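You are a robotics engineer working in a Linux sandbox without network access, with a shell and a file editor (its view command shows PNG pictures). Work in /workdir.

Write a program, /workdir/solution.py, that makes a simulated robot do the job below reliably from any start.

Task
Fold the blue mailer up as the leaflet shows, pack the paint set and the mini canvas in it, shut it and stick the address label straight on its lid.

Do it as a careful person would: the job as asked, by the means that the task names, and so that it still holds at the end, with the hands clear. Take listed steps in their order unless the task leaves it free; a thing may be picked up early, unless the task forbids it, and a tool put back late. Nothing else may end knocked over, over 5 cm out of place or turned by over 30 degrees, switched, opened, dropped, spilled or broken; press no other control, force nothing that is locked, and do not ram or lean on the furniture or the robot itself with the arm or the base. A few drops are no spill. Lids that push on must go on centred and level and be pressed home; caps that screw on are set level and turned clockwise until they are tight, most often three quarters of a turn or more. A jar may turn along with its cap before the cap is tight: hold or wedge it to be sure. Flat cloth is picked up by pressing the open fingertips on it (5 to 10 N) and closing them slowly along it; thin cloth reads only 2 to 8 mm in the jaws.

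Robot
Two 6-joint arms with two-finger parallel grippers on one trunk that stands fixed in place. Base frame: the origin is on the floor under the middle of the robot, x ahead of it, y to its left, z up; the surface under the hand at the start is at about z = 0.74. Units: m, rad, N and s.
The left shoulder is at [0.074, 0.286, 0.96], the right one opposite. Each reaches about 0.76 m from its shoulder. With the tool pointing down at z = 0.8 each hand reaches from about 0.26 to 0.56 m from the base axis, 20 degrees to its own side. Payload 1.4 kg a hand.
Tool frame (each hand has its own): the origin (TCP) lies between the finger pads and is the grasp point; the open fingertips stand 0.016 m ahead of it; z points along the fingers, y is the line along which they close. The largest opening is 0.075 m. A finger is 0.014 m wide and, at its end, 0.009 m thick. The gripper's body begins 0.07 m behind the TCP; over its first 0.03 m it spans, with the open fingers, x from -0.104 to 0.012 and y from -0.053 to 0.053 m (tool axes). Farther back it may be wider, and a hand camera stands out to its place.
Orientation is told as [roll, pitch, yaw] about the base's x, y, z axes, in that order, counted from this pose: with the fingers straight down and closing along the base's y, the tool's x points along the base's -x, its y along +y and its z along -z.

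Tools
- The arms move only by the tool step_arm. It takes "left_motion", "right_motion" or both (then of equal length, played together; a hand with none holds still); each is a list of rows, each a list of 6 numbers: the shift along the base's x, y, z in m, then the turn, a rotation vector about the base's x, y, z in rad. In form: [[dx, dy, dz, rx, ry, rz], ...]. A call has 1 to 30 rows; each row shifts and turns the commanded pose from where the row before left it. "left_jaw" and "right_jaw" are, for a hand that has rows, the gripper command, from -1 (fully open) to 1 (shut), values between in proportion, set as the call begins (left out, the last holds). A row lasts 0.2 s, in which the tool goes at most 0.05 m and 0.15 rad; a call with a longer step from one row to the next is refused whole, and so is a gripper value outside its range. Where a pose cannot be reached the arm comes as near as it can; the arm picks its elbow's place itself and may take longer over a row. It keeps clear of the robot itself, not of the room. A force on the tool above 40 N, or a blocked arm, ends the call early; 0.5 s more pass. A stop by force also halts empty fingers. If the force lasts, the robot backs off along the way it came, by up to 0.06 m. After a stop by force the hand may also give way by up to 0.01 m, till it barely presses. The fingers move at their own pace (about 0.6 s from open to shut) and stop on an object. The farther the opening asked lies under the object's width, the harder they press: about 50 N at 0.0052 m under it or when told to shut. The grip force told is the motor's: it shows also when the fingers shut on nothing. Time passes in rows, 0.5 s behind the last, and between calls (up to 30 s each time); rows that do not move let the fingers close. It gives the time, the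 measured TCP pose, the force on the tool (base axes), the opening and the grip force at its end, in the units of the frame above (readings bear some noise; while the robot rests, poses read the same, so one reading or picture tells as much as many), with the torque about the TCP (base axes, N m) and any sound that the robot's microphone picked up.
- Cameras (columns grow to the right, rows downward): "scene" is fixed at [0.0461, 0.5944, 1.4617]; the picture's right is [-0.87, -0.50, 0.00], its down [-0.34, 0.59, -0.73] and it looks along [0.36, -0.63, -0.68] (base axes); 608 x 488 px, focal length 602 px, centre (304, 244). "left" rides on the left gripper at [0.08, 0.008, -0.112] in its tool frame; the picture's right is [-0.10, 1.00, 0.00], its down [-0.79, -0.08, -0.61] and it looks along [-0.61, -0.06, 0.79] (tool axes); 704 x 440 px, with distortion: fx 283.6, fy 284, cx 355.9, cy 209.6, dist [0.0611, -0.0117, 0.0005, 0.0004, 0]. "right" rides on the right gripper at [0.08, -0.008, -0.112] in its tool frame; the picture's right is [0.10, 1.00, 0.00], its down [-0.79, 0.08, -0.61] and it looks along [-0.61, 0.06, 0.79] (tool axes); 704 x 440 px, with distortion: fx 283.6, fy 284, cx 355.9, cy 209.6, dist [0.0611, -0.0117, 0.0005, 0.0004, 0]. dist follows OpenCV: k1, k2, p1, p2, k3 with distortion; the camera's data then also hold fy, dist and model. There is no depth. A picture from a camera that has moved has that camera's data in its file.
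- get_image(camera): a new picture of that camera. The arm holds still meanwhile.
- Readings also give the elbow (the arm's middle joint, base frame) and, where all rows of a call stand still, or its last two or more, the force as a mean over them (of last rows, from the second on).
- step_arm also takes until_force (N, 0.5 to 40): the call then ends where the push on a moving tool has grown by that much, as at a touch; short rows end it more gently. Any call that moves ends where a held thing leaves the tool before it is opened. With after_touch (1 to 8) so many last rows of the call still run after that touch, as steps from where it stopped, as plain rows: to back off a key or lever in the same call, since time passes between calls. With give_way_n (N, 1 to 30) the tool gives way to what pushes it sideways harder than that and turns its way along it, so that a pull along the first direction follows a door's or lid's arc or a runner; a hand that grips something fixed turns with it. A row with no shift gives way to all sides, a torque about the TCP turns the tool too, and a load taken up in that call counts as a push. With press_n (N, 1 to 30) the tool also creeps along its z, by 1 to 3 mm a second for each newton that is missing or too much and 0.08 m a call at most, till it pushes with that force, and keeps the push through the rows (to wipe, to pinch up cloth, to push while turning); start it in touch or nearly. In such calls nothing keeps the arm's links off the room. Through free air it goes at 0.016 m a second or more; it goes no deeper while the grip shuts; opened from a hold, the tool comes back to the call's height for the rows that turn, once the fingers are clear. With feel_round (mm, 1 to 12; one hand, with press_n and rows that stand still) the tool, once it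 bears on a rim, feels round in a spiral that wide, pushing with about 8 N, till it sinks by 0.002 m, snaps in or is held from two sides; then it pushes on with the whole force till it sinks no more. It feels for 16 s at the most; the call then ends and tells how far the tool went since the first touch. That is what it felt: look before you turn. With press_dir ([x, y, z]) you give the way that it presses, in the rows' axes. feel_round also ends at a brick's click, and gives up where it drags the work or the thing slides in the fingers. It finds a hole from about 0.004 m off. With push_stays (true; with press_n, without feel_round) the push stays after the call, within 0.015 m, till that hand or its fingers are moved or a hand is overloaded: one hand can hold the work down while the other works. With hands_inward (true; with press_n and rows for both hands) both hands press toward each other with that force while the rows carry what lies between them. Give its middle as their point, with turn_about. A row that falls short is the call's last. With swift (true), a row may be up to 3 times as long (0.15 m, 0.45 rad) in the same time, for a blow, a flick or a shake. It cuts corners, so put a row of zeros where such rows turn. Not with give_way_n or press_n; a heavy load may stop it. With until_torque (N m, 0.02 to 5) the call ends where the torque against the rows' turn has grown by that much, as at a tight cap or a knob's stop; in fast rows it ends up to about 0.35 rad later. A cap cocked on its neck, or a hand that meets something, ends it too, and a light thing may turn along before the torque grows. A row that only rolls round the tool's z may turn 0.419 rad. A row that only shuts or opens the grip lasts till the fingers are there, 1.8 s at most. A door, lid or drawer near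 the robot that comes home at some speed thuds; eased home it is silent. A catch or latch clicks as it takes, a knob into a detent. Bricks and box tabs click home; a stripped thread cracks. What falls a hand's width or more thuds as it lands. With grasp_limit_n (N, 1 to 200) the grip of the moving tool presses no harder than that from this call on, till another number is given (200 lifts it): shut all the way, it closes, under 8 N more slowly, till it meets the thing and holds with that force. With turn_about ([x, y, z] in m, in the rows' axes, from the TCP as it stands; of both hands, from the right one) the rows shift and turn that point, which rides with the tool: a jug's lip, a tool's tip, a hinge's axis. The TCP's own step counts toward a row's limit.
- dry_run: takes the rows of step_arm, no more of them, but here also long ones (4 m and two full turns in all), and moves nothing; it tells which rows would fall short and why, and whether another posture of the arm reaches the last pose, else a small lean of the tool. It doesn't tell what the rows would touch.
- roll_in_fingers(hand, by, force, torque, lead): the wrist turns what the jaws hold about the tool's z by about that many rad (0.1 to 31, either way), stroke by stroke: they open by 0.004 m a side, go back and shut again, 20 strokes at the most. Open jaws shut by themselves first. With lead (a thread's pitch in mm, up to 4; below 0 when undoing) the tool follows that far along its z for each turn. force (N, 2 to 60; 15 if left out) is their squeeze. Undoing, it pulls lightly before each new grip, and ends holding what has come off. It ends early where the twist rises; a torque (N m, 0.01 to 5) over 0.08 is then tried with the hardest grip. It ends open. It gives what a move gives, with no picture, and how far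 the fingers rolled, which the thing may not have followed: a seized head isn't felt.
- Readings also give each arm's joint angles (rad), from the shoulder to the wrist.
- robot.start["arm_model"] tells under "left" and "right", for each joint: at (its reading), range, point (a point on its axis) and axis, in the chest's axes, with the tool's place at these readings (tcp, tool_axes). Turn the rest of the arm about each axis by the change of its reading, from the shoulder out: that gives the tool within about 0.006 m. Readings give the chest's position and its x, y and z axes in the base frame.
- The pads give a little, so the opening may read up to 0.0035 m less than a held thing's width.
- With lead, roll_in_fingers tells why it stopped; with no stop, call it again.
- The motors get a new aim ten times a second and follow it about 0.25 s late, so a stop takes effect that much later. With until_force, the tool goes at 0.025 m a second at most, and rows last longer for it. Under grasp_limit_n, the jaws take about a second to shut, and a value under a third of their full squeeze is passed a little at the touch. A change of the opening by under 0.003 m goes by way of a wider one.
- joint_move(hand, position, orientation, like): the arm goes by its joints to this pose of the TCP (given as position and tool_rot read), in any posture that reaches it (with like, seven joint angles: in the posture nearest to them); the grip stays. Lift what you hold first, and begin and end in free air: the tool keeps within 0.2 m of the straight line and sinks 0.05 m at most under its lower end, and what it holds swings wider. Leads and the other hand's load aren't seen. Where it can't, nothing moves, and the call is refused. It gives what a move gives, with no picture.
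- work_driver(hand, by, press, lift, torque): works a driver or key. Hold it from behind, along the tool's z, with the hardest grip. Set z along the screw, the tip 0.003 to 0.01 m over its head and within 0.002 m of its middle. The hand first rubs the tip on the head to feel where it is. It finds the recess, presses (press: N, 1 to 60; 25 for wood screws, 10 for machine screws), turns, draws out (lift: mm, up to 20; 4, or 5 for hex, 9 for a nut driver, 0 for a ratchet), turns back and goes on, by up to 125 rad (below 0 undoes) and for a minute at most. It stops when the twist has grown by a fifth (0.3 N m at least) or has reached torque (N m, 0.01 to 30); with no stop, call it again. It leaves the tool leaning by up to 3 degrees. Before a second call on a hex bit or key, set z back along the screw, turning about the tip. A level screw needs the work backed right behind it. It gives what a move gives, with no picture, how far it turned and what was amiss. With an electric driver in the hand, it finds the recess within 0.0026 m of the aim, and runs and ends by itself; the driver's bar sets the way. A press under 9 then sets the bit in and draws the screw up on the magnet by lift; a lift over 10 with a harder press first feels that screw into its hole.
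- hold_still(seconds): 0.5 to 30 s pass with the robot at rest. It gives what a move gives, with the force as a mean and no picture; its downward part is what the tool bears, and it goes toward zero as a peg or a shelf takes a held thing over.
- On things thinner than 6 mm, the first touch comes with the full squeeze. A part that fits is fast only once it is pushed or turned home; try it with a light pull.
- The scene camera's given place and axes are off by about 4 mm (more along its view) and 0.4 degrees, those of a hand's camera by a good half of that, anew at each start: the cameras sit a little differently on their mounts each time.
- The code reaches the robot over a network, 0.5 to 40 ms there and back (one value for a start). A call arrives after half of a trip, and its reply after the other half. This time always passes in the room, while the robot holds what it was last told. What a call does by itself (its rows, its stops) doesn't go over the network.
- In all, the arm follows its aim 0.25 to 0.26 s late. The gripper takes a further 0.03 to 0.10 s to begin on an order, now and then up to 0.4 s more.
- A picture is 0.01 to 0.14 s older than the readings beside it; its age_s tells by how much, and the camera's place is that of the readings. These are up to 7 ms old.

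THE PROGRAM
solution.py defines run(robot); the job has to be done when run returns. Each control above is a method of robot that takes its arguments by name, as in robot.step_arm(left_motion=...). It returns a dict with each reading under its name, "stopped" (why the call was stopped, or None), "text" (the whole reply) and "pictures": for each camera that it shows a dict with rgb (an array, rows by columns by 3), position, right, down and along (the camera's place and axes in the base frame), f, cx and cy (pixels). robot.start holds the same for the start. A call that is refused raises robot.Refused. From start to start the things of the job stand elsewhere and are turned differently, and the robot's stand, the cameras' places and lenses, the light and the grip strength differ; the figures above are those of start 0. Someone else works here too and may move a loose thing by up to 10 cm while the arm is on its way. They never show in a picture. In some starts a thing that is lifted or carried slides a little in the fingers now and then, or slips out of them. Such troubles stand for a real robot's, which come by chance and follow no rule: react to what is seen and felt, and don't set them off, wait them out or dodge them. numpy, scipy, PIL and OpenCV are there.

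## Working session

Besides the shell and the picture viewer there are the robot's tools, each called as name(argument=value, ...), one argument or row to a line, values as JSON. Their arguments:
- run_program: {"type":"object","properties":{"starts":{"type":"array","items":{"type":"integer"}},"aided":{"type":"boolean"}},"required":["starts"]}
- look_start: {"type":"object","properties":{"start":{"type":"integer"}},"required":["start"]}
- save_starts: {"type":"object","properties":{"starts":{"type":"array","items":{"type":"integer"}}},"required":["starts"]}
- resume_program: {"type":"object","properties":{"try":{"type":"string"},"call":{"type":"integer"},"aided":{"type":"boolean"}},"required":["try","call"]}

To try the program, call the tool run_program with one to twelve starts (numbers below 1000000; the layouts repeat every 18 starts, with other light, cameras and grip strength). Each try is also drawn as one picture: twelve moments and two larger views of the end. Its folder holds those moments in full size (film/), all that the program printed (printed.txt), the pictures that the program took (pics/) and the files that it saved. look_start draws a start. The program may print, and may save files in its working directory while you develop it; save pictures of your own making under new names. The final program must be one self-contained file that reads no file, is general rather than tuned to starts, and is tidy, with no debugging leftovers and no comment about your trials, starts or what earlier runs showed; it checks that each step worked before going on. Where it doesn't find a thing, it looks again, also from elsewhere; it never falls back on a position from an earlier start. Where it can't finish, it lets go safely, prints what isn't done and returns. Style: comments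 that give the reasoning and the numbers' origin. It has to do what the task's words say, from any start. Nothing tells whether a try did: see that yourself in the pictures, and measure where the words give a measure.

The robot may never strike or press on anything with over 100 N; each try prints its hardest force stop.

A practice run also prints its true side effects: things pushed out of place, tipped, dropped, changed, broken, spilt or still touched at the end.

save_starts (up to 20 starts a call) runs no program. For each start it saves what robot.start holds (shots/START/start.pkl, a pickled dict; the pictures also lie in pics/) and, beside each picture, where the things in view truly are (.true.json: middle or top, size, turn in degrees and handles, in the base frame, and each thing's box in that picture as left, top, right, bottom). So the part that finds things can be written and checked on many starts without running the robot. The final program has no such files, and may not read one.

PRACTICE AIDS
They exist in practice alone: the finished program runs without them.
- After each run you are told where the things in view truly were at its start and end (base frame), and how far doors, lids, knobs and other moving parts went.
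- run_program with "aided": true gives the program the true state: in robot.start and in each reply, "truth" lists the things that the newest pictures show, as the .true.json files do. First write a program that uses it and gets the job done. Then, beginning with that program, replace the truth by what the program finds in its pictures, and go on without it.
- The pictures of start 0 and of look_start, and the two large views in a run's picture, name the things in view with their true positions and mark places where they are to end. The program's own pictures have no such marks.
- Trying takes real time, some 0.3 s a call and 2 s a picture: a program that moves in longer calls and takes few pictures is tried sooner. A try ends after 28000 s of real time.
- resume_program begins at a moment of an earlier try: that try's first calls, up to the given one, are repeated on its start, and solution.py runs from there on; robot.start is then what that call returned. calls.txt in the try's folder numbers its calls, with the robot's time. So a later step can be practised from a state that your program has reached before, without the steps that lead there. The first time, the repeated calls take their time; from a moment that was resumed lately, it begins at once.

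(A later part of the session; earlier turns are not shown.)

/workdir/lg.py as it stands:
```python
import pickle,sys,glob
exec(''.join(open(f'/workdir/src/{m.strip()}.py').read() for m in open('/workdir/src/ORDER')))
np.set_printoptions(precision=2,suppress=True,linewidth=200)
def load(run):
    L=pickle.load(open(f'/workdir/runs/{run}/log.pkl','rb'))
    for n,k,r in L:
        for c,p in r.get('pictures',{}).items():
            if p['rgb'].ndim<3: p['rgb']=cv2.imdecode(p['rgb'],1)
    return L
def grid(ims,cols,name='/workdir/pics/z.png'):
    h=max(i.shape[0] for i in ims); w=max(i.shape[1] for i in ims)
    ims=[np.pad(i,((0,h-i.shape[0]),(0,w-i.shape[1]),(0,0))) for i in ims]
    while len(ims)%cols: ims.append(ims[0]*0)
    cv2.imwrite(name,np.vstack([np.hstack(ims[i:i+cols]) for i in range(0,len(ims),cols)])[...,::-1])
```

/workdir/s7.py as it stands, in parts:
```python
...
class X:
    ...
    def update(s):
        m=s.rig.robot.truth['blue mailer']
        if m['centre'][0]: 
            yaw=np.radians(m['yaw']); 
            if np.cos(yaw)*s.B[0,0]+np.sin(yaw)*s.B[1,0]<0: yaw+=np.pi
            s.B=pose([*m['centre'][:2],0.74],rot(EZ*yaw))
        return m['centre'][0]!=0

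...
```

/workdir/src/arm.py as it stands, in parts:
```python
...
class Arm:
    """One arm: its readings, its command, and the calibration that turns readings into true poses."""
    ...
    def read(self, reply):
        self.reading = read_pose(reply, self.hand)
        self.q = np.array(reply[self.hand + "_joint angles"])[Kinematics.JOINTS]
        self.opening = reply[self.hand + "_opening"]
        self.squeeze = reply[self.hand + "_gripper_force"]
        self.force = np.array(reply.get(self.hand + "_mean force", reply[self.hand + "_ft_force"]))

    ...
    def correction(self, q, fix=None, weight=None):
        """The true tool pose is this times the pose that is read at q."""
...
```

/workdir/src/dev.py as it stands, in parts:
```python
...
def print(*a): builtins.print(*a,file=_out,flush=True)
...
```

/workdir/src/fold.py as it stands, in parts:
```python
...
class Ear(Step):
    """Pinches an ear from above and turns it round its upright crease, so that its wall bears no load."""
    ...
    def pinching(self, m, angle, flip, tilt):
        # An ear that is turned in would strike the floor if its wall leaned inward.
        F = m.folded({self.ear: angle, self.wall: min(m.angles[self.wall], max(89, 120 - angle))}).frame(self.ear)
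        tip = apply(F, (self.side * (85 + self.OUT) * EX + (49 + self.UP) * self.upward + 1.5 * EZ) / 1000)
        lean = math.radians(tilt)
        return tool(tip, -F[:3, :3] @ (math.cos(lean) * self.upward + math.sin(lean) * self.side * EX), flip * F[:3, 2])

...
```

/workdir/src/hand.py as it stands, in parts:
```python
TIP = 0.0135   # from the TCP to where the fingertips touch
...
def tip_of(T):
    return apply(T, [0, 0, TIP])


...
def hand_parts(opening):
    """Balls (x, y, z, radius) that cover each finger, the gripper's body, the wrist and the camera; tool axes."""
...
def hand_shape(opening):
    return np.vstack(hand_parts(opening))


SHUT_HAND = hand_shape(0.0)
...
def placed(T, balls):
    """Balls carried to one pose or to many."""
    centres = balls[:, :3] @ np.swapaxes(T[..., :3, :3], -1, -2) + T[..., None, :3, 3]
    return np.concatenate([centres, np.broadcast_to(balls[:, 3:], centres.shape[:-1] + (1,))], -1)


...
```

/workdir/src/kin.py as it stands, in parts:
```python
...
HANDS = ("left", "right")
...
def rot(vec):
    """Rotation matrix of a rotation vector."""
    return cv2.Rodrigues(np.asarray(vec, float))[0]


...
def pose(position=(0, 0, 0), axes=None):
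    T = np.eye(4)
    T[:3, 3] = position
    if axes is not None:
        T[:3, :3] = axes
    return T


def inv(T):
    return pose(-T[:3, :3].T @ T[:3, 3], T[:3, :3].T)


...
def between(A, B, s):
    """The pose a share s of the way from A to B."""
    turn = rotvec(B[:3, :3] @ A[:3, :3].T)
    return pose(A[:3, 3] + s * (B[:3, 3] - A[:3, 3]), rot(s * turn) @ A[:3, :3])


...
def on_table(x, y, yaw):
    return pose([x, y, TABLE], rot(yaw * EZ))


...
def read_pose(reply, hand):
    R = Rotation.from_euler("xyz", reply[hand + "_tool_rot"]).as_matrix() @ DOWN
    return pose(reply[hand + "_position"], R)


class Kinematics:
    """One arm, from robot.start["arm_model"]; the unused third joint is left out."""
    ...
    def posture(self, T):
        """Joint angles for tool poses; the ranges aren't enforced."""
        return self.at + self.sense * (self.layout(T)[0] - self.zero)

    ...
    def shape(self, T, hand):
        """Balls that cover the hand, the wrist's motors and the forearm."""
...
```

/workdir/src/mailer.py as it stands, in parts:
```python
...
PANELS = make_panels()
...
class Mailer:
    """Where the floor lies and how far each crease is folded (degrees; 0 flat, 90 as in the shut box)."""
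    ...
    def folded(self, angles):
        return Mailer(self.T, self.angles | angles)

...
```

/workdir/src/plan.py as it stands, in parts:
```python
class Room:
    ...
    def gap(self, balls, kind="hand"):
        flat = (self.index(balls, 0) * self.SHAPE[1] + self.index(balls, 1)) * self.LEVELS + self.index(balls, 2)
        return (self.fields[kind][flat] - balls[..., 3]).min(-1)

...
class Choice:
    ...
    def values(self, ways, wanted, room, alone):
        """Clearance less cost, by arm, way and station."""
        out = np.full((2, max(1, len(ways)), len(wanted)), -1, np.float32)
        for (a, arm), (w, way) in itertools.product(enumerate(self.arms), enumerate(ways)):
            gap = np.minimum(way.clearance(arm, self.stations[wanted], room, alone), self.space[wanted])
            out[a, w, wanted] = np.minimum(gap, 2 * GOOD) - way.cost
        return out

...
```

```bash
cd /workdir && cat src/kin.py | sed -n 60,184p; cat sv.py | head -30
```

```text
def apply(T, points):
    return np.asarray(points, float) @ T[:3, :3].T + T[:3, 3]


def turn_about(point, axis, angle):
    R = rot(np.asarray(axis, float) * angle)
    return pose(point - R @ point, R)


def between(A, B, s):
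    """The pose a share s of the way from A to B."""
    turn = rotvec(B[:3, :3] @ A[:3, :3].T)
    return pose(A[:3, 3] + s * (B[:3, 3] - A[:3, 3]), rot(s * turn) @ A[:3, :3])


def shifted(T, shift):
    return pose(T[:3, 3] + shift, T[:3, :3])


def nudged(T, step):
    """T moved by a shift and a rotation vector in its own axes."""
    return T @ pose(step[:3], rot(step[3:]))


def on_table(x, y, yaw):
    return pose([x, y, TABLE], rot(yaw * EZ))


def yaw_of(T):
    return math.atan2(T[1, 0], T[0, 0])


def least_squares(errors, x, step, scale=None, rounds=4):
    """Gauss-Newton from x. Errors far beyond scale count little. Gives x, its errors and its information."""
    x = np.array(x, float)
    for _ in range(rounds):
        e = errors(x)
        J = np.array([(errors(x + d) - e) / step for d in step * np.eye(len(x))]).T
        change = np.zeros(len(x))
        for k in range(1 if scale is None else 4):
            weight = np.ones(len(e)) if k == 0 else 1 / (1 + ((e + J @ change) / scale) ** 2)
            information = (J.T * weight) @ J + 1e-9 * np.eye(len(x))
            change = -np.linalg.solve(information, (J.T * weight) @ e)
        x += change
    return x, errors(x), information


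def read_pose(reply, hand):
    R = Rotation.from_euler("xyz", reply[hand + "_tool_rot"]).as_matrix() @ DOWN
    return pose(reply[hand + "_position"], R)


class Kinematics:
    """One arm, from robot.start["arm_model"]; the unused third joint is left out."""
    JOINTS = [0, 1, 3, 4, 5, 6]
    # From the model: where the last two axes cross (tool axes), and the three links in the arm's plane.
    WRIST = np.array([-0.044, 0.0, -0.1663])
    UPPER_ARM, FOREARM, WRIST_LINK = 0.264, 0.2523, 0.074

    def __init__(self, start, hand):
        m = start["arm_model"][hand]
        chest = np.asarray(start["chest position"], float)
        self.at = np.array(m["at"])[self.JOINTS]
        self.range = np.array(m["range"])[self.JOINTS]
        self.points = np.array(m["point"])[self.JOINTS] + chest
        self.axes = np.array([unit(m["axis"][j]) for j in self.JOINTS])
        R = np.array(m["tool_axes"], float).T
        self.tool = pose(m["tcp"] + chest, Rotation.from_matrix(R).as_matrix())
        self.zero, _, outward = self.layout(self.tool)
        self.sense = np.sign([self.axes[0, 2], 1, 1, 1, self.axes[4] @ outward, self.axes[5] @ R[:, 2]])

    def forward(self, q):
        """Tool pose, and a point on and the direction of each joint's axis."""
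        T, points, axes = np.eye(4), [], []
        for p, a, d in zip(self.points, self.axes, q - self.at):
            points.append(apply(T, p))
            axes.append(T[:3, :3] @ a)
            T = T @ turn_about(p, a, d)
        return T @ self.tool, np.array(points), np.array(axes)

    def jacobian(self, q):
        T, points, axes = self.forward(q)
        return T, np.vstack([np.cross(axes, T[:3, 3] - points).T, axes.T])

    def layout(self, T):
        """The arm for tool poses, elbow up: its bends (NaN if too far), its joints' places, the fifth axis."""
        x, z = T[..., :3, 0], T[..., :3, 2]
        wrist = T[..., :3, :3] @ self.WRIST + T[..., :3, 3]
        away = wrist - self.points[0]
        heading = np.arctan2(away[..., 1], away[..., 0])
        radial = np.stack([np.cos(heading), np.sin(heading), 0 * heading], -1)
        normal = np.cross(EZ, radial)
        outward = np.cross(z, normal)
        outward /= np.linalg.norm(outward, axis=-1, keepdims=True) + 1e-12
        pitch_joint = wrist + self.WRIST_LINK * np.cross(outward, normal)
        span = pitch_joint - self.points[0] - 0.02 * radial - 0.041 * EZ
        length, rise = np.linalg.norm(span, axis=-1), np.arctan2(span[..., 2], dot(span, radial))
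        a, b = self.UPPER_ARM, self.FOREARM
        length = np.where((length < a + b) & (length > a - b), length, np.nan)
        upper = rise + np.arccos((length ** 2 + a ** 2 - b ** 2) / (2 * length * a))
        fore = rise - np.arccos((length ** 2 + b ** 2 - a ** 2) / (2 * length * b))
        pitch = np.arctan2(outward[..., 2], dot(outward, radial))
        roll = np.arctan2(dot(np.cross(x, outward), z), -dot(x, outward))
        bends = np.stack([heading, -upper, upper - fore, fore - pitch, np.arcsin(dot(z, normal)), roll], -1)
        elbow = pitch_joint - b * np.nan_to_num(np.cos(fore)[..., None] * radial + np.sin(fore)[..., None] * EZ)
        return bends, (wrist, pitch_joint, elbow), outward

    def posture(self, T):
        """Joint angles for tool poses; the ranges aren't enforced."""
        return self.at + self.sense * (self.layout(T)[0] - self.zero)

    def margin(self, q):
        """Distance of the nearest joint from its end (rad); below 0 is out of range."""
        # The robot doesn't follow a command with a nearly straight elbow, so that range counts as shorter.
        ends = np.minimum(q - self.range[:, 0], self.range[:, 1] - q).min(-1)
        return np.nan_to_num(np.minimum(ends, q[..., 2] - 0.52), nan=-1)

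    def shape(self, T, hand):
        """Balls that cover the hand, the wrist's motors and the forearm."""
        _, (wrist, pitch_joint, elbow), outward = self.layout(T)
        centres = [wrist + 0.064 * outward] + [pitch_joint + s * (elbow - pitch_joint) for s in np.linspace(0, 1, 6)]
        centres = np.stack(centres, -2)
        # The radii include the margin that the robot keeps between its arms.
        radii = np.broadcast_to(np.c_[[0.042, 0.045] + [0.036] * 5], centres.shape[:-1] + (1,))
        return np.concatenate([placed(T, hand), np.concatenate([centres, radii], -1)], -2)
exec(open('st.py').read())
def survey(run):
    Lg=load(run); blank,Ts,fix,truth=pickle.load(open(f'runs/{run}/survey.pkl','rb'))
    views=[Camera(p) for n,k,r in Lg[1:] for c,p in r.get('pictures',{}).items()][:len(Ts)]
    for c,(T,h) in zip(views,Ts): c.T=T; c.hand=h
    return blank,views,truth
```

```bash
cd /workdir && cat > hit.py <<'E'
# hit.py RUN a b : which panels the hands come near in calls a..b
exec(open('lg.py').read())
def short(n):
    w=n[12:].split(); s={'left':-1,'right':1}.get(w[0])
    k=' '.join(w[1:] if s else w); k={'front wall':'front','back wall':'back','tuck flap':'tuck','lid wing':'wing','outer wall':'outer','wall top':'top','inner wall':'inner'}.get(k,k)
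    return (k,s) if s else k
run,a,b=sys.argv[1],int(sys.argv[2]),int(sys.argv[3]); lim=float(sys.argv[4]) if len(sys.argv)>4 else 0.002
L=pickle.load(open(f'runs/{run}/log.pkl','rb')); marks=pickle.load(open(f'runs/{run}/marks.pkl','rb')); S=list(marks.values())[0]
arms={}
for h in HANDS:
    A=Arm.__new__(Arm); A.__dict__.update(S['arms'][h]); A.kin=Kinematics.__new__(Kinematics); A.kin.__dict__.update(S['kin'][h]); arms[h]=A
G=S['extra']['G']; m=Mailer(S['extra']['B'],S['extra']['angles'] if L[1][2]['n']>1 else None); last=L[0][2]
names=lambda n:n if isinstance(n,str) else n[0]+'-+'[n[1]>0]
for name,k,r in L[1:]:
    for t in r.get('truth',[]):
        if 'now' in t: m=m.folded({short(t['name']):t['now']})
        if t['name']=='blue mailer':
            yaw=np.radians(t['yaw']); yaw+=np.pi*(np.cos(yaw)*m.T[0,0]+np.sin(yaw)*m.T[1,0]<0)
            m=Mailer(G@on_table(*t['centre'][:2],yaw),m.angles)
    if name=='step_arm' and a<=r['n']<=b:
        for h,A in arms.items():
            if h+'_motion' not in k: continue
            T=read_pose(last,h); path=[T]
            for row in np.array(k[h+'_motion']):
                B=pose(T[:3,3]+row[:3],rot(row[3:])@T[:3,:3]); path+=[between(T,B,0.5),B]; T=B
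            path=np.array([A.correction(np.nan_to_num(A.kin.posture(P)))@P for P in path]); op=r[h+'_opening']
            balls=A.kin.shape(path,hand_shape(op)); parts=np.concatenate([[i]*len(p) for i,p in enumerate(hand_parts(op))]+[[5]*7])
            out=[]
            for p in PANELS:
                g=m.gap(balls[:,:,None,:],[q for q in PANELS if q!=p]); i,j=np.unravel_index(g.argmin(),g.shape)
                if g.min()<lim: out.append(f"{names(p)}:{g.min()*1000:.0f}@{i}/{len(path)}{['f','f','BODY','WRIST','CAM','ARM'][parts[j]]}"+(f"{(TIP-hand_shape(op)[j,2])*1000:.0f}" if parts[j]<2 else ''))
            if out: print(r['n'],round(r['t']),h[0],round(op*1000),(tip_of(inv(m.T)@path[-1])*1000).round(),*out)
    if 'left_position' in r: last=r
E
python3 hit.py 079_start15 352 470
```

```text
356 525 l 3 [ 35. -51.  37.] front:-1@0/7f2
357 527 l 3 [ 37. -49.  36.] front:-3@14/19f16 front ear+:-3@13/19f2
363 536 l 0 [132.   9.  -3.] outer+:-3@7/9f2
366 541 r 1 [-118.   49.   33.] back ear-:-2@0/7f2
367 547 r 1 [-65.  29.  31.] back ear-:-3@44/49f9
370 558 r 1 [-90.  18.  32.] back ear-:-3@15/21f2
373 562 l 0 [118.  16. 108.] outer+:-2@0/11f2
377 566 r 0 [-129.   20.   -9.] outer-:-3@8/9f9
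380 572 l 2 [115. -57.  30.] front ear+:-2@0/7f12
381 577 l 2 [ 63. -30.  29.] front:-2@48/49f24 front ear+:-3@41/49f2 wing+:-14@33/49CAM
384 588 l 2 [ 92. -19.  31.] front:-2@0/21f24 front ear+:-3@17/21f9 wing+:-14@15/21CAM
387 592 r 0 [-124.    5.  114.] outer-:-3@0/11f2
391 596 l 0 [133.   8.  -3.] outer+:-3@6/9f2
394 602 r 2 [-117.  -51.   31.] front ear-:-2@0/7f16
395 607 r 2 [-64. -29.  31.] front:-2@48/49f24 front ear-:-3@44/49f16 wing-:-13@33/49CAM
398 618 r 2 [-90. -16.  33.] front:1@0/21f24 front ear-:-3@16/21f2 wing-:-11@15/21CAM
401 622 l 0 [120.  14. 108.] front ear+:1@2/11f2 outer+:-3@0/11f2
406 631 r 2 [-161.    4.   40.] inner-:-3@0/7f2
407 632 r 2 [-158.    6.   39.] inner-:-3@4/11f2
413 638 r 0 [-141.   12.   -7.] outer-:-3@6/11f2 top-:-2@10/11f9 inner-:-0@10/11f12
416 644 l 2 [117.  53.  29.] back ear+:-3@0/7f2
417 650 l 2 [65. 33. 31.] back ear+:-3@47/49f9
420 661 l 2 [88. 22. 34.] back ear+:-3@14/21f22
423 664 r 0 [-120.   12.  113.] front ear-:2@2/11f2 outer-:-3@0/11f2
427 668 r 0 [-151.    3.  -16.] outer-:-3@5/11f2 top-:-2@8/11f12 inner-:-3@10/11f24
430 675 l 2 [167. -14.  37.] inner+:-1@0/17f2
431 678 l 2 [ 79. -16.  96.] inner+:-3@18/23f2
432 679 l 2 [143. -16.  82.] inner+:-3@10/11f2
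435 683 r 0 [-119.    0.  119.] front ear-:-3@4/13f16 back ear-:-1@4/13f2 outer-:-3@0/13f2
440 692 r 2 [-159.    1.   40.] inner-:-3@0/7f16
441 693 r 2 [-154.    2.   39.] inner-:-3@6/7f2
447 700 r 0 [-150.    4.  -20.] outer-:-3@6/13f2 top-:-3@12/13f22 inner-:-3@10/13f38
448 702 l 75 [186.  28.  73.] inner+:-1@14/15f2
451 710 l 0 [77. 14. 94.] inner+:-3@8/23f12
453 713 l 30 [137.  16.  78.] inner+:0@0/7f2
454 714 l 30 [137.  32. 125.] inner+:0@0/5f2
455 716 r 0 [-116.   -1.  122.] front ear-:-3@4/13f9 back ear-:-1@3/13f2 outer-:-3@0/13f2
460 724 r 3 [-159.    1.   39.] inner-:-3@0/7f22
461 726 r 3 [-155.    2.   39.] inner-:-3@5/7f9
467 732 r 0 [-152.    7.  -26.] outer-:-3@8/13f12 top-:-3@10/13f22 inner-:-4@9/13BODY
470 740 l 2 [168. -17.  34.] inner+:-2@0/17f24
```

```bash
cd /workdir && cat > tab.py <<'E'
# tab.py RUN side : exact angles and the tab's place
import pickle,sys,math
run=sys.argv[1]; side=sys.argv[2] if len(sys.argv)>2 else 'right'
L=pickle.load(open(f'runs/{run}/log.pkl','rb')); A={}; last=None; rep=L[0][2]
for name,k,r in L:
    if 'click' in r.get('text',''): print('   click at',r.get('n'))
    if 'left_opening' in r and name!='get_image': rep=r
    new=False
    for t in r.get('truth',[]):
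        if 'now' in t: A[t['name'][12:]]=t['now']; new|=t['name'][12:].startswith(side) and 'wall' in t['name']
    o,t,i=[A.get(f'{side} {n}',0) for n in ('outer wall','wall top','inner wall')]
    if new and o+t+i>200 and (o,t,i)!=last:
        last=(o,t,i); a=[math.radians(x) for x in (o,o+t,o+t+i)]; ls=(58.9,6.8,60.9)
        u=88.4+sum(l*math.cos(x) for l,x in zip(ls,a)); z=1.5+sum(l*math.sin(x) for l,x in zip(ls,a))
        print(r.get('n'),round(rep['t'],1),o,t,i,'slope',round(o+t+i,1),'tab',round(u,1),round(z,1),'walls',A.get('front wall'),A.get('back wall'),A.get(side+' front ear'),A.get(side+' back ear'),[(round(rep[h+'_opening']*1000,1),round(rep[h+'_gripper_force'])) for h in ('left','right')])
E
python3 tab.py 079_start10; echo; python3 tab.py 079_start15; echo; python3 tab.py 066_start10; sed -n '/mark e1/,$p' runs/079_start15/out.txt | cut -c1-170; python3 - <<'E'
import pickle
L=pickle.load(open('/workdir/runs/079_start15/log.pkl','rb'))
for t in L[0][2]['truth']:
    if 'mailer' in t['name']: print({k:v for k,v in t.items() if k!='box'})
E
```

```text
176 237.2 85.9 63.5 55.0 slope 204.4 tab 31.3 38.6 walls 0.2 0.0 0.2 0.1 [(0.2, 45), (34.6, 1)]
177 238.4 87.4 77.3 67.7 slope 232.4 tab 47.4 13.9 walls 0.2 0.0 0.2 0.1 [(0.2, 44), (19.0, 2)]
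179 239.7 83.1 81.5 65.1 slope 229.7 tab 49.5 15.3 walls 0.2 0.0 0.2 0.1 [(0.2, 45), (20.3, 2)]
180 240.5 84.8 84.0 72.5 slope 241.3 tab 57.8 8.1 walls 0.2 0.0 0.2 0.1 [(0.2, 45), (15.6, 3)]
181 241.7 82.3 83.3 68.9 slope 234.5 tab 54.3 12.0 walls 0.2 0.0 0.2 0.2 [(0.2, 45), (17.7, 2)]
182 243.0 81.2 87.9 69.9 slope 239.0 tab 59.4 8.8 walls 0.2 0.0 0.2 0.2 [(0.2, 45), (17.1, 2)]
184 244.5 86.4 92.7 73.2 slope 252.3 tab 66.8 2.4 walls 0.2 0.0 0.2 0.2 [(0.2, 44), (14.3, 8)]
185 253.0 84.4 89.1 70.7 slope 244.2 tab 60.9 6.1 walls 0.2 0.0 0.2 0.2 [(0.2, 44), (18.5, 2)]
186 253.0 84.4 89.1 70.6 slope 244.1 tab 60.8 6.1 walls 0.2 0.0 0.2 0.2 [(0.2, 44), (18.5, 2)]
187 255.3 90.4 73.8 96.3 slope 260.5 tab 71.4 2.2 walls 0.2 0.0 0.2 0.2 [(0.2, 44), (15.1, 13)]
188 255.3 90.4 73.3 97.1 slope 260.8 tab 71.7 2.2 walls 0.2 -0.0 0.2 0.2 [(0.2, 44), (15.1, 13)]
189 257.1 85.9 75.7 101.3 slope 262.9 tab 78.6 2.0 walls 0.2 0.0 0.2 0.2 [(0.2, 44), (15.8, 0)]
191 259.1 89.7 70.0 110.5 slope 270.2 tab 82.5 1.9 walls 0.2 0.0 0.2 0.2 [(0.2, 45), (9.1, 5)]
   click at 193
193 260.7 100.4 72.0 109.1 slope 281.5 tab 83.2 0.7 walls 0.2 -0.0 0.2 0.2 [(0.2, 44), (9.2, 4)]
195 262.3 86.6 73.5 102.2 slope 262.3 tab 77.3 2.3 walls 0.2 -0.0 0.2 0.2 [(0.2, 45), (16.3, 0)]
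197 268.3 80.0 72.7 94.6 slope 247.3 tab 69.1 6.4 walls 0.2 0.0 0.2 0.2 [(0.2, 44), (30.3, 1)]
209 283.2 87.0 52.4 61.5 slope 200.9 tab 29.4 43.0 walls 0.2 0.0 0.2 0.2 [(0.2, 45), (47.2, 0)]
210 284.5 88.1 58.1 68.3 slope 214.5 tab 34.5 29.7 walls 0.2 0.0 0.2 0.2 [(0.2, 45), (31.4, 1)]
211 285.9 86.3 67.0 84.7 slope 238.0 tab 53.9 11.7 walls 0.2 -0.0 0.2 0.2 [(0.2, 45), (19.1, 3)]
212 285.9 86.2 67.0 84.7 slope 237.9 tab 53.9 11.7 walls 0.2 -0.0 0.2 0.2 [(0.2, 45), (19.1, 3)]
213 287.6 80.7 71.8 89.0 slope 241.5 tab 62.8 9.2 walls 0.2 -0.0 0.2 0.2 [(0.2, 45), (17.0, 1)]
215 289.1 86.2 77.2 93.3 slope 256.7 tab 71.8 2.9 walls 0.2 -0.0 0.2 0.2 [(0.2, 44), (13.5, 2)]
216 297.6 85.3 70.1 97.0 slope 252.4 tab 68.6 5.0 walls 0.2 -0.0 0.2 0.2 [(0.2, 45), (15.8, 2)]
218 298.9 89.4 76.7 93.3 slope 259.4 tab 71.2 2.2 walls 0.2 -0.0 0.2 0.2 [(0.2, 44), (15.8, 1)]
220 300.1 89.5 73.4 99.2 slope 262.1 tab 74.0 2.1 walls 0.3 0.0 0.2 0.2 [(0.2, 45), (15.9, 3)]
222 301.1 90.2 70.1 110.8 slope 271.1 tab 83.0 1.8 walls 0.3 0.0 0.2 0.2 [(0.2, 44), (9.3, 7)]
225 304.2 90.5 72.9 107.7 slope 271.1 tab 82.5 1.5 walls 0.3 0.0 0.2 0.2 [(0.2, 44), (9.2, 7)]
226 304.2 90.5 72.9 107.6 slope 271.0 tab 82.4 1.4 walls 0.3 0.0 0.2 0.2 [(0.2, 44), (9.2, 7)]
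   click at 227
227 305.8 100.9 77.4 103.8 slope 282.1 tab 83.2 -0.0 walls 0.3 0.0 0.2 0.2 [(0.2, 44), (9.3, 8)]
229 307.4 86.4 77.9 101.2 slope 265.5 tab 80.8 1.4 walls 0.3 0.0 0.2 0.2 [(0.2, 44), (16.6, 0)]
231 313.4 80.3 73.4 94.0 slope 247.7 tab 69.1 6.2 walls 0.3 0.0 0.2 0.2 [(0.2, 45), (30.5, 1)]

526 823.8 86.8 58.2 62.2 slope 207.2 tab 32.0 36.4 walls 79.4 79.9 88.5 88.6 [(32.2, 1), (0.0, 14)]
527 824.5 90.2 65.0 80.1 slope 235.3 tab 47.4 13.2 walls 79.4 79.9 89.7 89.7 [(19.1, 3), (0.0, 13)]
529 825.6 87.7 63.3 84.6 slope 235.6 tab 50.4 13.4 walls 79.4 79.9 88.8 88.8 [(18.1, 3), (0.0, 14)]
530 826.4 88.5 65.8 92.0 slope 246.3 tab 59.3 7.6 walls 79.4 79.9 89.0 89.1 [(14.7, 4), (0.0, 14)]
531 827.7 87.9 63.7 85.5 slope 237.1 tab 51.5 12.5 walls 79.4 79.9 88.9 88.9 [(17.7, 3), (0.0, 14)]
532 828.4 88.3 68.6 86.1 slope 243.0 tab 56.2 8.8 walls 79.4 79.9 89.0 89.0 [(17.5, 1), (0.0, 14)]
534 829.9 89.0 72.0 95.0 slope 256.0 tab 68.3 3.5 walls 79.4 79.9 89.2 89.2 [(14.5, 2), (0.0, 14)]
535 838.4 89.0 66.2 98.2 slope 253.4 tab 65.9 4.9 walls 79.4 79.9 89.2 89.2 [(15.9, 1), (0.0, 14)]
537 839.6 89.3 69.2 100.8 slope 259.3 tab 71.5 3.0 walls 79.4 79.9 89.2 89.2 [(15.9, 1), (0.0, 14)]
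539 840.8 89.4 69.3 104.0 slope 262.7 tab 74.9 2.5 walls 79.4 79.8 89.3 89.3 [(15.6, 0), (0.0, 14)]
540 840.8 89.4 69.4 104.0 slope 262.8 tab 75.0 2.4 walls 79.4 79.8 89.3 89.3 [(15.6, 0), (0.0, 14)]
541 842.8 90.3 69.0 111.1 slope 270.4 tab 82.2 1.9 walls 79.4 79.9 89.7 89.7 [(8.3, 51), (0.0, 14)]
543 844.7 90.5 71.0 109.1 slope 270.6 tab 82.1 1.7 walls 79.4 80.1 90.0 90.0 [(12.4, 51), (0.0, 14)]
545 846.8 89.6 64.9 108.1 slope 262.6 tab 74.8 2.9 walls 79.4 80.1 89.3 89.3 [(16.3, 0), (0.0, 14)]
547 848.1 89.1 62.5 102.3 slope 253.9 tab 66.5 5.1 walls 79.4 80.1 89.2 89.2 [(30.2, 1), (0.0, 14)]

153 207.0 86.6 61.9 56.3 slope 204.8 tab 30.8 38.3 walls 0.1 0.0 0.1 0.1 [(0.0, 44), (40.8, 1)]
155 208.3 84.8 73.5 65.5 slope 223.8 tab 43.5 20.5 walls 0.1 0.0 0.1 0.1 [(0.0, 44), (32.9, 1)]
157 209.7 80.6 81.8 73.6 slope 236.0 tab 57.5 11.2 walls 0.1 0.0 0.1 0.1 [(0.0, 45), (26.7, 2)]
158 209.7 80.8 81.6 73.5 slope 235.9 tab 57.2 11.3 walls 0.1 0.0 0.1 0.1 [(0.0, 45), (26.7, 2)]
159 210.7 89.1 78.4 91.0 slope 258.5 tab 70.5 2.2 walls 0.1 0.1 0.1 0.1 [(0.0, 45), (15.2, 22)]
160 213.0 89.4 76.4 93.8 slope 259.6 tab 71.4 2.2 walls 0.1 0.1 0.1 0.1 [(0.0, 44), (14.4, 21)]
162 214.7 86.9 72.4 105.9 slope 265.2 tab 80.1 2.0 walls 0.1 0.0 0.1 0.1 [(0.0, 45), (11.6, 2)]
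163 215.5 86.9 72.4 105.8 slope 265.1 tab 80.0 2.0 walls 0.1 0.0 0.1 0.1 [(0.0, 44), (11.6, 2)]
166 222.9 86.8 72.6 105.8 slope 265.2 tab 80.2 2.0 walls 0.1 -0.0 0.1 0.1 [(0.0, 45), (11.6, 2)]
169 226.8 86.3 82.5 98.7 slope 267.5 tab 82.9 0.8 walls 0.4 -0.1 0.1 0.1 [(0.0, 44), (10.7, 2)]
   click at 171
171 229.3 84.6 85.3 95.8 slope 265.7 tab 82.7 0.6 walls 0.4 -0.1 0.1 0.1 [(0.0, 45), (11.6, 6)]
173 230.3 84.7 85.3 95.8 slope 265.8 tab 82.7 0.6 walls 0.4 -0.1 0.1 0.1 [(0.0, 44), (11.6, 6)]
174 231.1 84.6 85.4 95.8 slope 265.8 tab 82.8 0.6 walls 0.4 -0.1 0.1 0.1 [(0.0, 45), (11.6, 5)]
== mark e1 508
  t 799 cpu 41
station [0.44 0.09] 82 [24.03] 29.0
   look  [0.447, 0.097] 82.0   
left (26, 1, -8) {'front': 79, 'back': 80}
   over [79.5 25.3 51.1] [ 1.  4. -0.] 19.1 3 rbe=90 rfe=90 riw=80 row=90 rwt=65 [0.447, 0.097] 82.0 1  
   wipe 235 17.4 [84.1 26.3 45.8] [-1. -2.  3.] 17.5 1 riw=86 row=88 rwt=69 [0.447, 0.097] 82.0   
   wipe 249 15.7 [83.8 29.2 39.5] [-0.  1.  1.] 15.9 1 riw=98 rwt=66 [0.447, 0.098] 83.0   
   wipe 258 16.0 [81.7 30.7 26.9] [1. 1. 3.] 15.9 1 riw=101 rwt=69 [0.447, 0.098] 83.0   
   wipe 262 16.2 [82.2 30.7 11.1] [-0. -0.  2.] 15.6 0 riw=104 [0.447, 0.098] 83.0   
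   clamp [83.7 30.6 10.3] [1. 2. 3.] 8.3 51 riw=111 row=90 [0.447, 0.097] 83.0   
   lean [82.5 27.5 19.4] [ 9.  3. 17.] 12.4 51 low=4 riw=109 rwt=71 [0.449, 0.095] 82.0 4  
   16 [82.8 26.9 13.5] [-1. -2. -1.] 16.3 0 low=0 rwt=65 [0.449, 0.095] 82.0   
   look rbe=81 rfe=78 riw=64 row=51 rwt=39 [0.45, 0.097] 81.0   
== mark f1 550
  t 851 cpu 44
{'name': 'blue mailer', 'centre': [0.393, 0.045, 0.742], 'size': [0.176, 0.098, 0.003], 'yaw': 68.0, 'tilt': 0, 'foot_top_z': [0.74, 0.743]}
{'name': 'blue mailer inside', 'top': [0.39, 0.047, 0.743], 'size': [0.132, 0.071], 'yaw': 68.0}
{'name': 'blue mailer left inner wall', 'centre': [0.326, -0.125, 0.742], 'handles': [[0.318, -0.145, 0.742]], 'moves': 'turns', 'axis': [-0.93, 0.37, 0.0], 'pivot': [0.337, -0.098, 0.742], 'now': -0.0, 'shut_open': [90.0, 0.0]}
{'name': 'blue mailer left wall top', 'centre': [0.338, -0.095, 0.742], 'moves': 'turns', 'axis': [-0.93, 0.37, 0.0], 'pivot': [0.339, -0.092, 0.742], 'now': -0.0, 'shut_open': [90.0, 0.0]}
{'name': 'blue mailer left outer wall', 'centre': [0.35, -0.064, 0.742], 'moves': 'turns', 'axis': [-0.93, 0.37, 0.0], 'pivot': [0.361, -0.037, 0.742], 'now': -0.0, 'shut_open': [90.0, 0.0]}
{'name': 'blue mailer back wall', 'centre': [0.32, 0.074, 0.742], 'moves': 'turns', 'axis': [0.37, 0.93, 0.0], 'pivot': [0.348, 0.063, 0.742], 'now': -0.0, 'shut_open': [90.0, 0.0]}
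{'name': 'blue mailer lid', 'centre': [0.249, 0.103, 0.742], 'moves': 'turns', 'axis': [0.37, 0.93, 0.0], 'pivot': [0.293, 0.085, 0.742], 'now': -0.0, 'shut_open': [90.0, 0.0]}
{'name': 'blue mailer right back ear', 'centre': [0.361, 0.172, 0.742], 'handles': [[0.37, 0.186, 0.742]], 'moves': 'turns', 'axis': [0.93, -0.37, 0.0], 'pivot': [0.351, 0.153, 0.742], 'now': -0.0, 'shut_open': [90.0, 0.0]}
{'name': 'blue mailer right lid wing', 'centre': [0.285, 0.194, 0.742], 'handles': [[0.284, 0.217, 0.742]], 'moves': 'turns', 'axis': [0.93, -0.37, 0.0], 'pivot': [0.279, 0.174, 0.742], 'now': -0.0, 'shut_open': [90.0, 0.0]}
{'name': 'blue mailer left back ear', 'centre': [0.283, -0.025, 0.742], 'handles': [[0.28, -0.041, 0.742]], 'moves': 'turns', 'axis': [-0.93, 0.37, 0.0], 'pivot': [0.288, -0.004, 0.742], 'now': -0.0, 'shut_open': [90.0, 0.0]}
{'name': 'blue mailer left front ear', 'centre': [0.426, -0.082, 0.742], 'handles': [[0.417, -0.095, 0.742]], 'moves': 'turns', 'axis': [-0.93, 0.37, 0.0], 'pivot': [0.436, -0.063, 0.742], 'now': -0.0, 'shut_open': [90.0, 0.0]}
{'name': 'blue mailer tuck flap', 'centre': [0.181, 0.129, 0.742], 'handles': [[0.164, 0.136, 0.741]], 'moves': 'turns', 'axis': [0.37, 0.93, 0.0], 'pivot': [0.205, 0.12, 0.742], 'now': 0.0, 'shut_open': [90.0, 0.0]}
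{'name': 'blue mailer right outer wall', 'centre': [0.437, 0.155, 0.742], 'moves': 'turns', 'axis': [0.93, -0.37, 0.0], 'pivot': [0.426, 0.127, 0.742], 'now': -0.0, 'shut_open': [90.0, 0.0]}
```

```bash
cd /workdir && cat > t12.py <<'E'
exec(open('lg.py').read()); exec(open('x.py').read().split('def peek')[0])
for lid,wing in ((-56,97),(-56,88),(-75,97),(-40,97)):
  m=Mailer(np.eye(4),{"back":91,"front":90,"lid":lid,"tuck":30,("back ear",1):-4,("back ear",-1):-4,("front ear",1):-10,("front ear",-1):-10,('wing',1):wing,('wing',-1):wing,('top',1):40,('inner',1):38,('top',-1):40,('inner',-1):38})
  print('lid',lid,wing)
  for wall in ('front','back'):
    e=Ear(wall,1)
    for flip in (1,-1):
      out=[]
      for tilt in (-30,-22,-14,-7,0,8,18,28):
        A=np.arange(-10,137,6); P=np.array([e.pinching(m,a,flip,tilt) for a in A]); balls=placed(P,SHUT_HAND)
        g={p:m.gap(balls,[q for q in PANELS if q!=p]) for p in PANELS if p not in (e.ear,)}
        g[wall]=g[wall]+0.005
        p=min(g,key=lambda p:g[p].min()); out.append(f"{tilt}:{g[p].min()*1000:.0f}{(p if isinstance(p,str) else p[0])[:6]}@{A[g[p].argmin()]}")
      print(' ',wall,flip,*out)
E
python3 t12.py
```

```text
lid -56 97
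  front 1 -30:2front@128 -22:2front@134 -14:-3wing@122 -7:-8wing@74 0:-8wing@110 8:-8wing@74 18:-25wing@98 28:-25wing@98
  front -1 -30:-1front@8 -22:2front@-4 -14:2front@56 -7:2front@134 0:2front@116 8:-3wing@98 18:-7wing@92 28:-18lid@98
  back 1 -30:-31tuck@74 -22:-20wing@80 -14:-20wing@68 -7:-22wing@56 0:-10wing@62 8:-8wing@122 18:-8wing@80 28:-8wing@134
  back -1 -30:-16lid@32 -22:-18tuck@50 -14:-18tuck@80 -7:-1tuck@80 0:5lid@134 8:-0inner@14 18:-3inner@14 28:-5front@122
lid -56 88
  front 1 -30:2front@128 -22:2front@134 -14:-4wing@68 -7:-8wing@116 0:-8wing@80 8:-8wing@98 18:-25wing@92 28:-29wing@92
  front -1 -30:-1front@8 -22:2front@-4 -14:2front@56 -7:2front@134 0:2front@116 8:-3wing@92 18:-8wing@92 28:-18lid@98
  back 1 -30:-31tuck@74 -22:-20wing@80 -14:-19wing@80 -7:-20wing@74 0:-12wing@74 8:-8wing@50 18:-8wing@56 28:-7wing@2
  back -1 -30:-16lid@32 -22:-18tuck@50 -14:-18tuck@80 -7:-1tuck@80 0:5lid@134 8:-0inner@14 18:-3inner@14 28:-5front@122
lid -75 97
  front 1 -30:2front@128 -22:2front@134 -14:5front@134 -7:1wing@86 0:-7wing@110 8:-7wing@92 18:-9wing@98 28:-27wing@98
  front -1 -30:-1front@8 -22:2front@-4 -14:2front@56 -7:2front@134 0:2front@116 8:2front@128 18:-9wing@98 28:-11wing@92
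  back 1 -30:-20wing@80 -22:-23wing@74 -14:-15wing@74 -7:-8wing@80 0:-8wing@68 8:-8wing@14 18:-5wing@-10 28:-2wing@134
  back -1 -30:-17tuck@68 -22:-6wing@-10 -14:-1lid@134 -7:2lid@134 0:5lid@134 8:-0inner@14 18:-3inner@14 28:-5front@122
lid -40 97
  front 1 -30:2front@128 -22:-3wing@128 -14:-8wing@104 -7:-8wing@92 0:-8wing@92 8:-19wing@98 18:-28wing@98 28:-26wing@92
  front -1 -30:-1front@8 -22:2front@-4 -14:2front@56 -7:2front@134 0:2front@116 8:0wing@92 18:-16lid@92 28:-16lid@128
  back 1 -30:-31tuck@38 -22:-31lid@62 -14:-20tuck@80 -7:-17wing@62 0:-21wing@8 8:-11wing@134 18:-8wing@110 28:-8wing@122
  back -1 -30:-16lid@20 -22:-13lid@26 -14:-15tuck@38 -7:-17tuck@56 0:-14tuck@80 8:-0inner@14 18:-3inner@14 28:-5front@122
```

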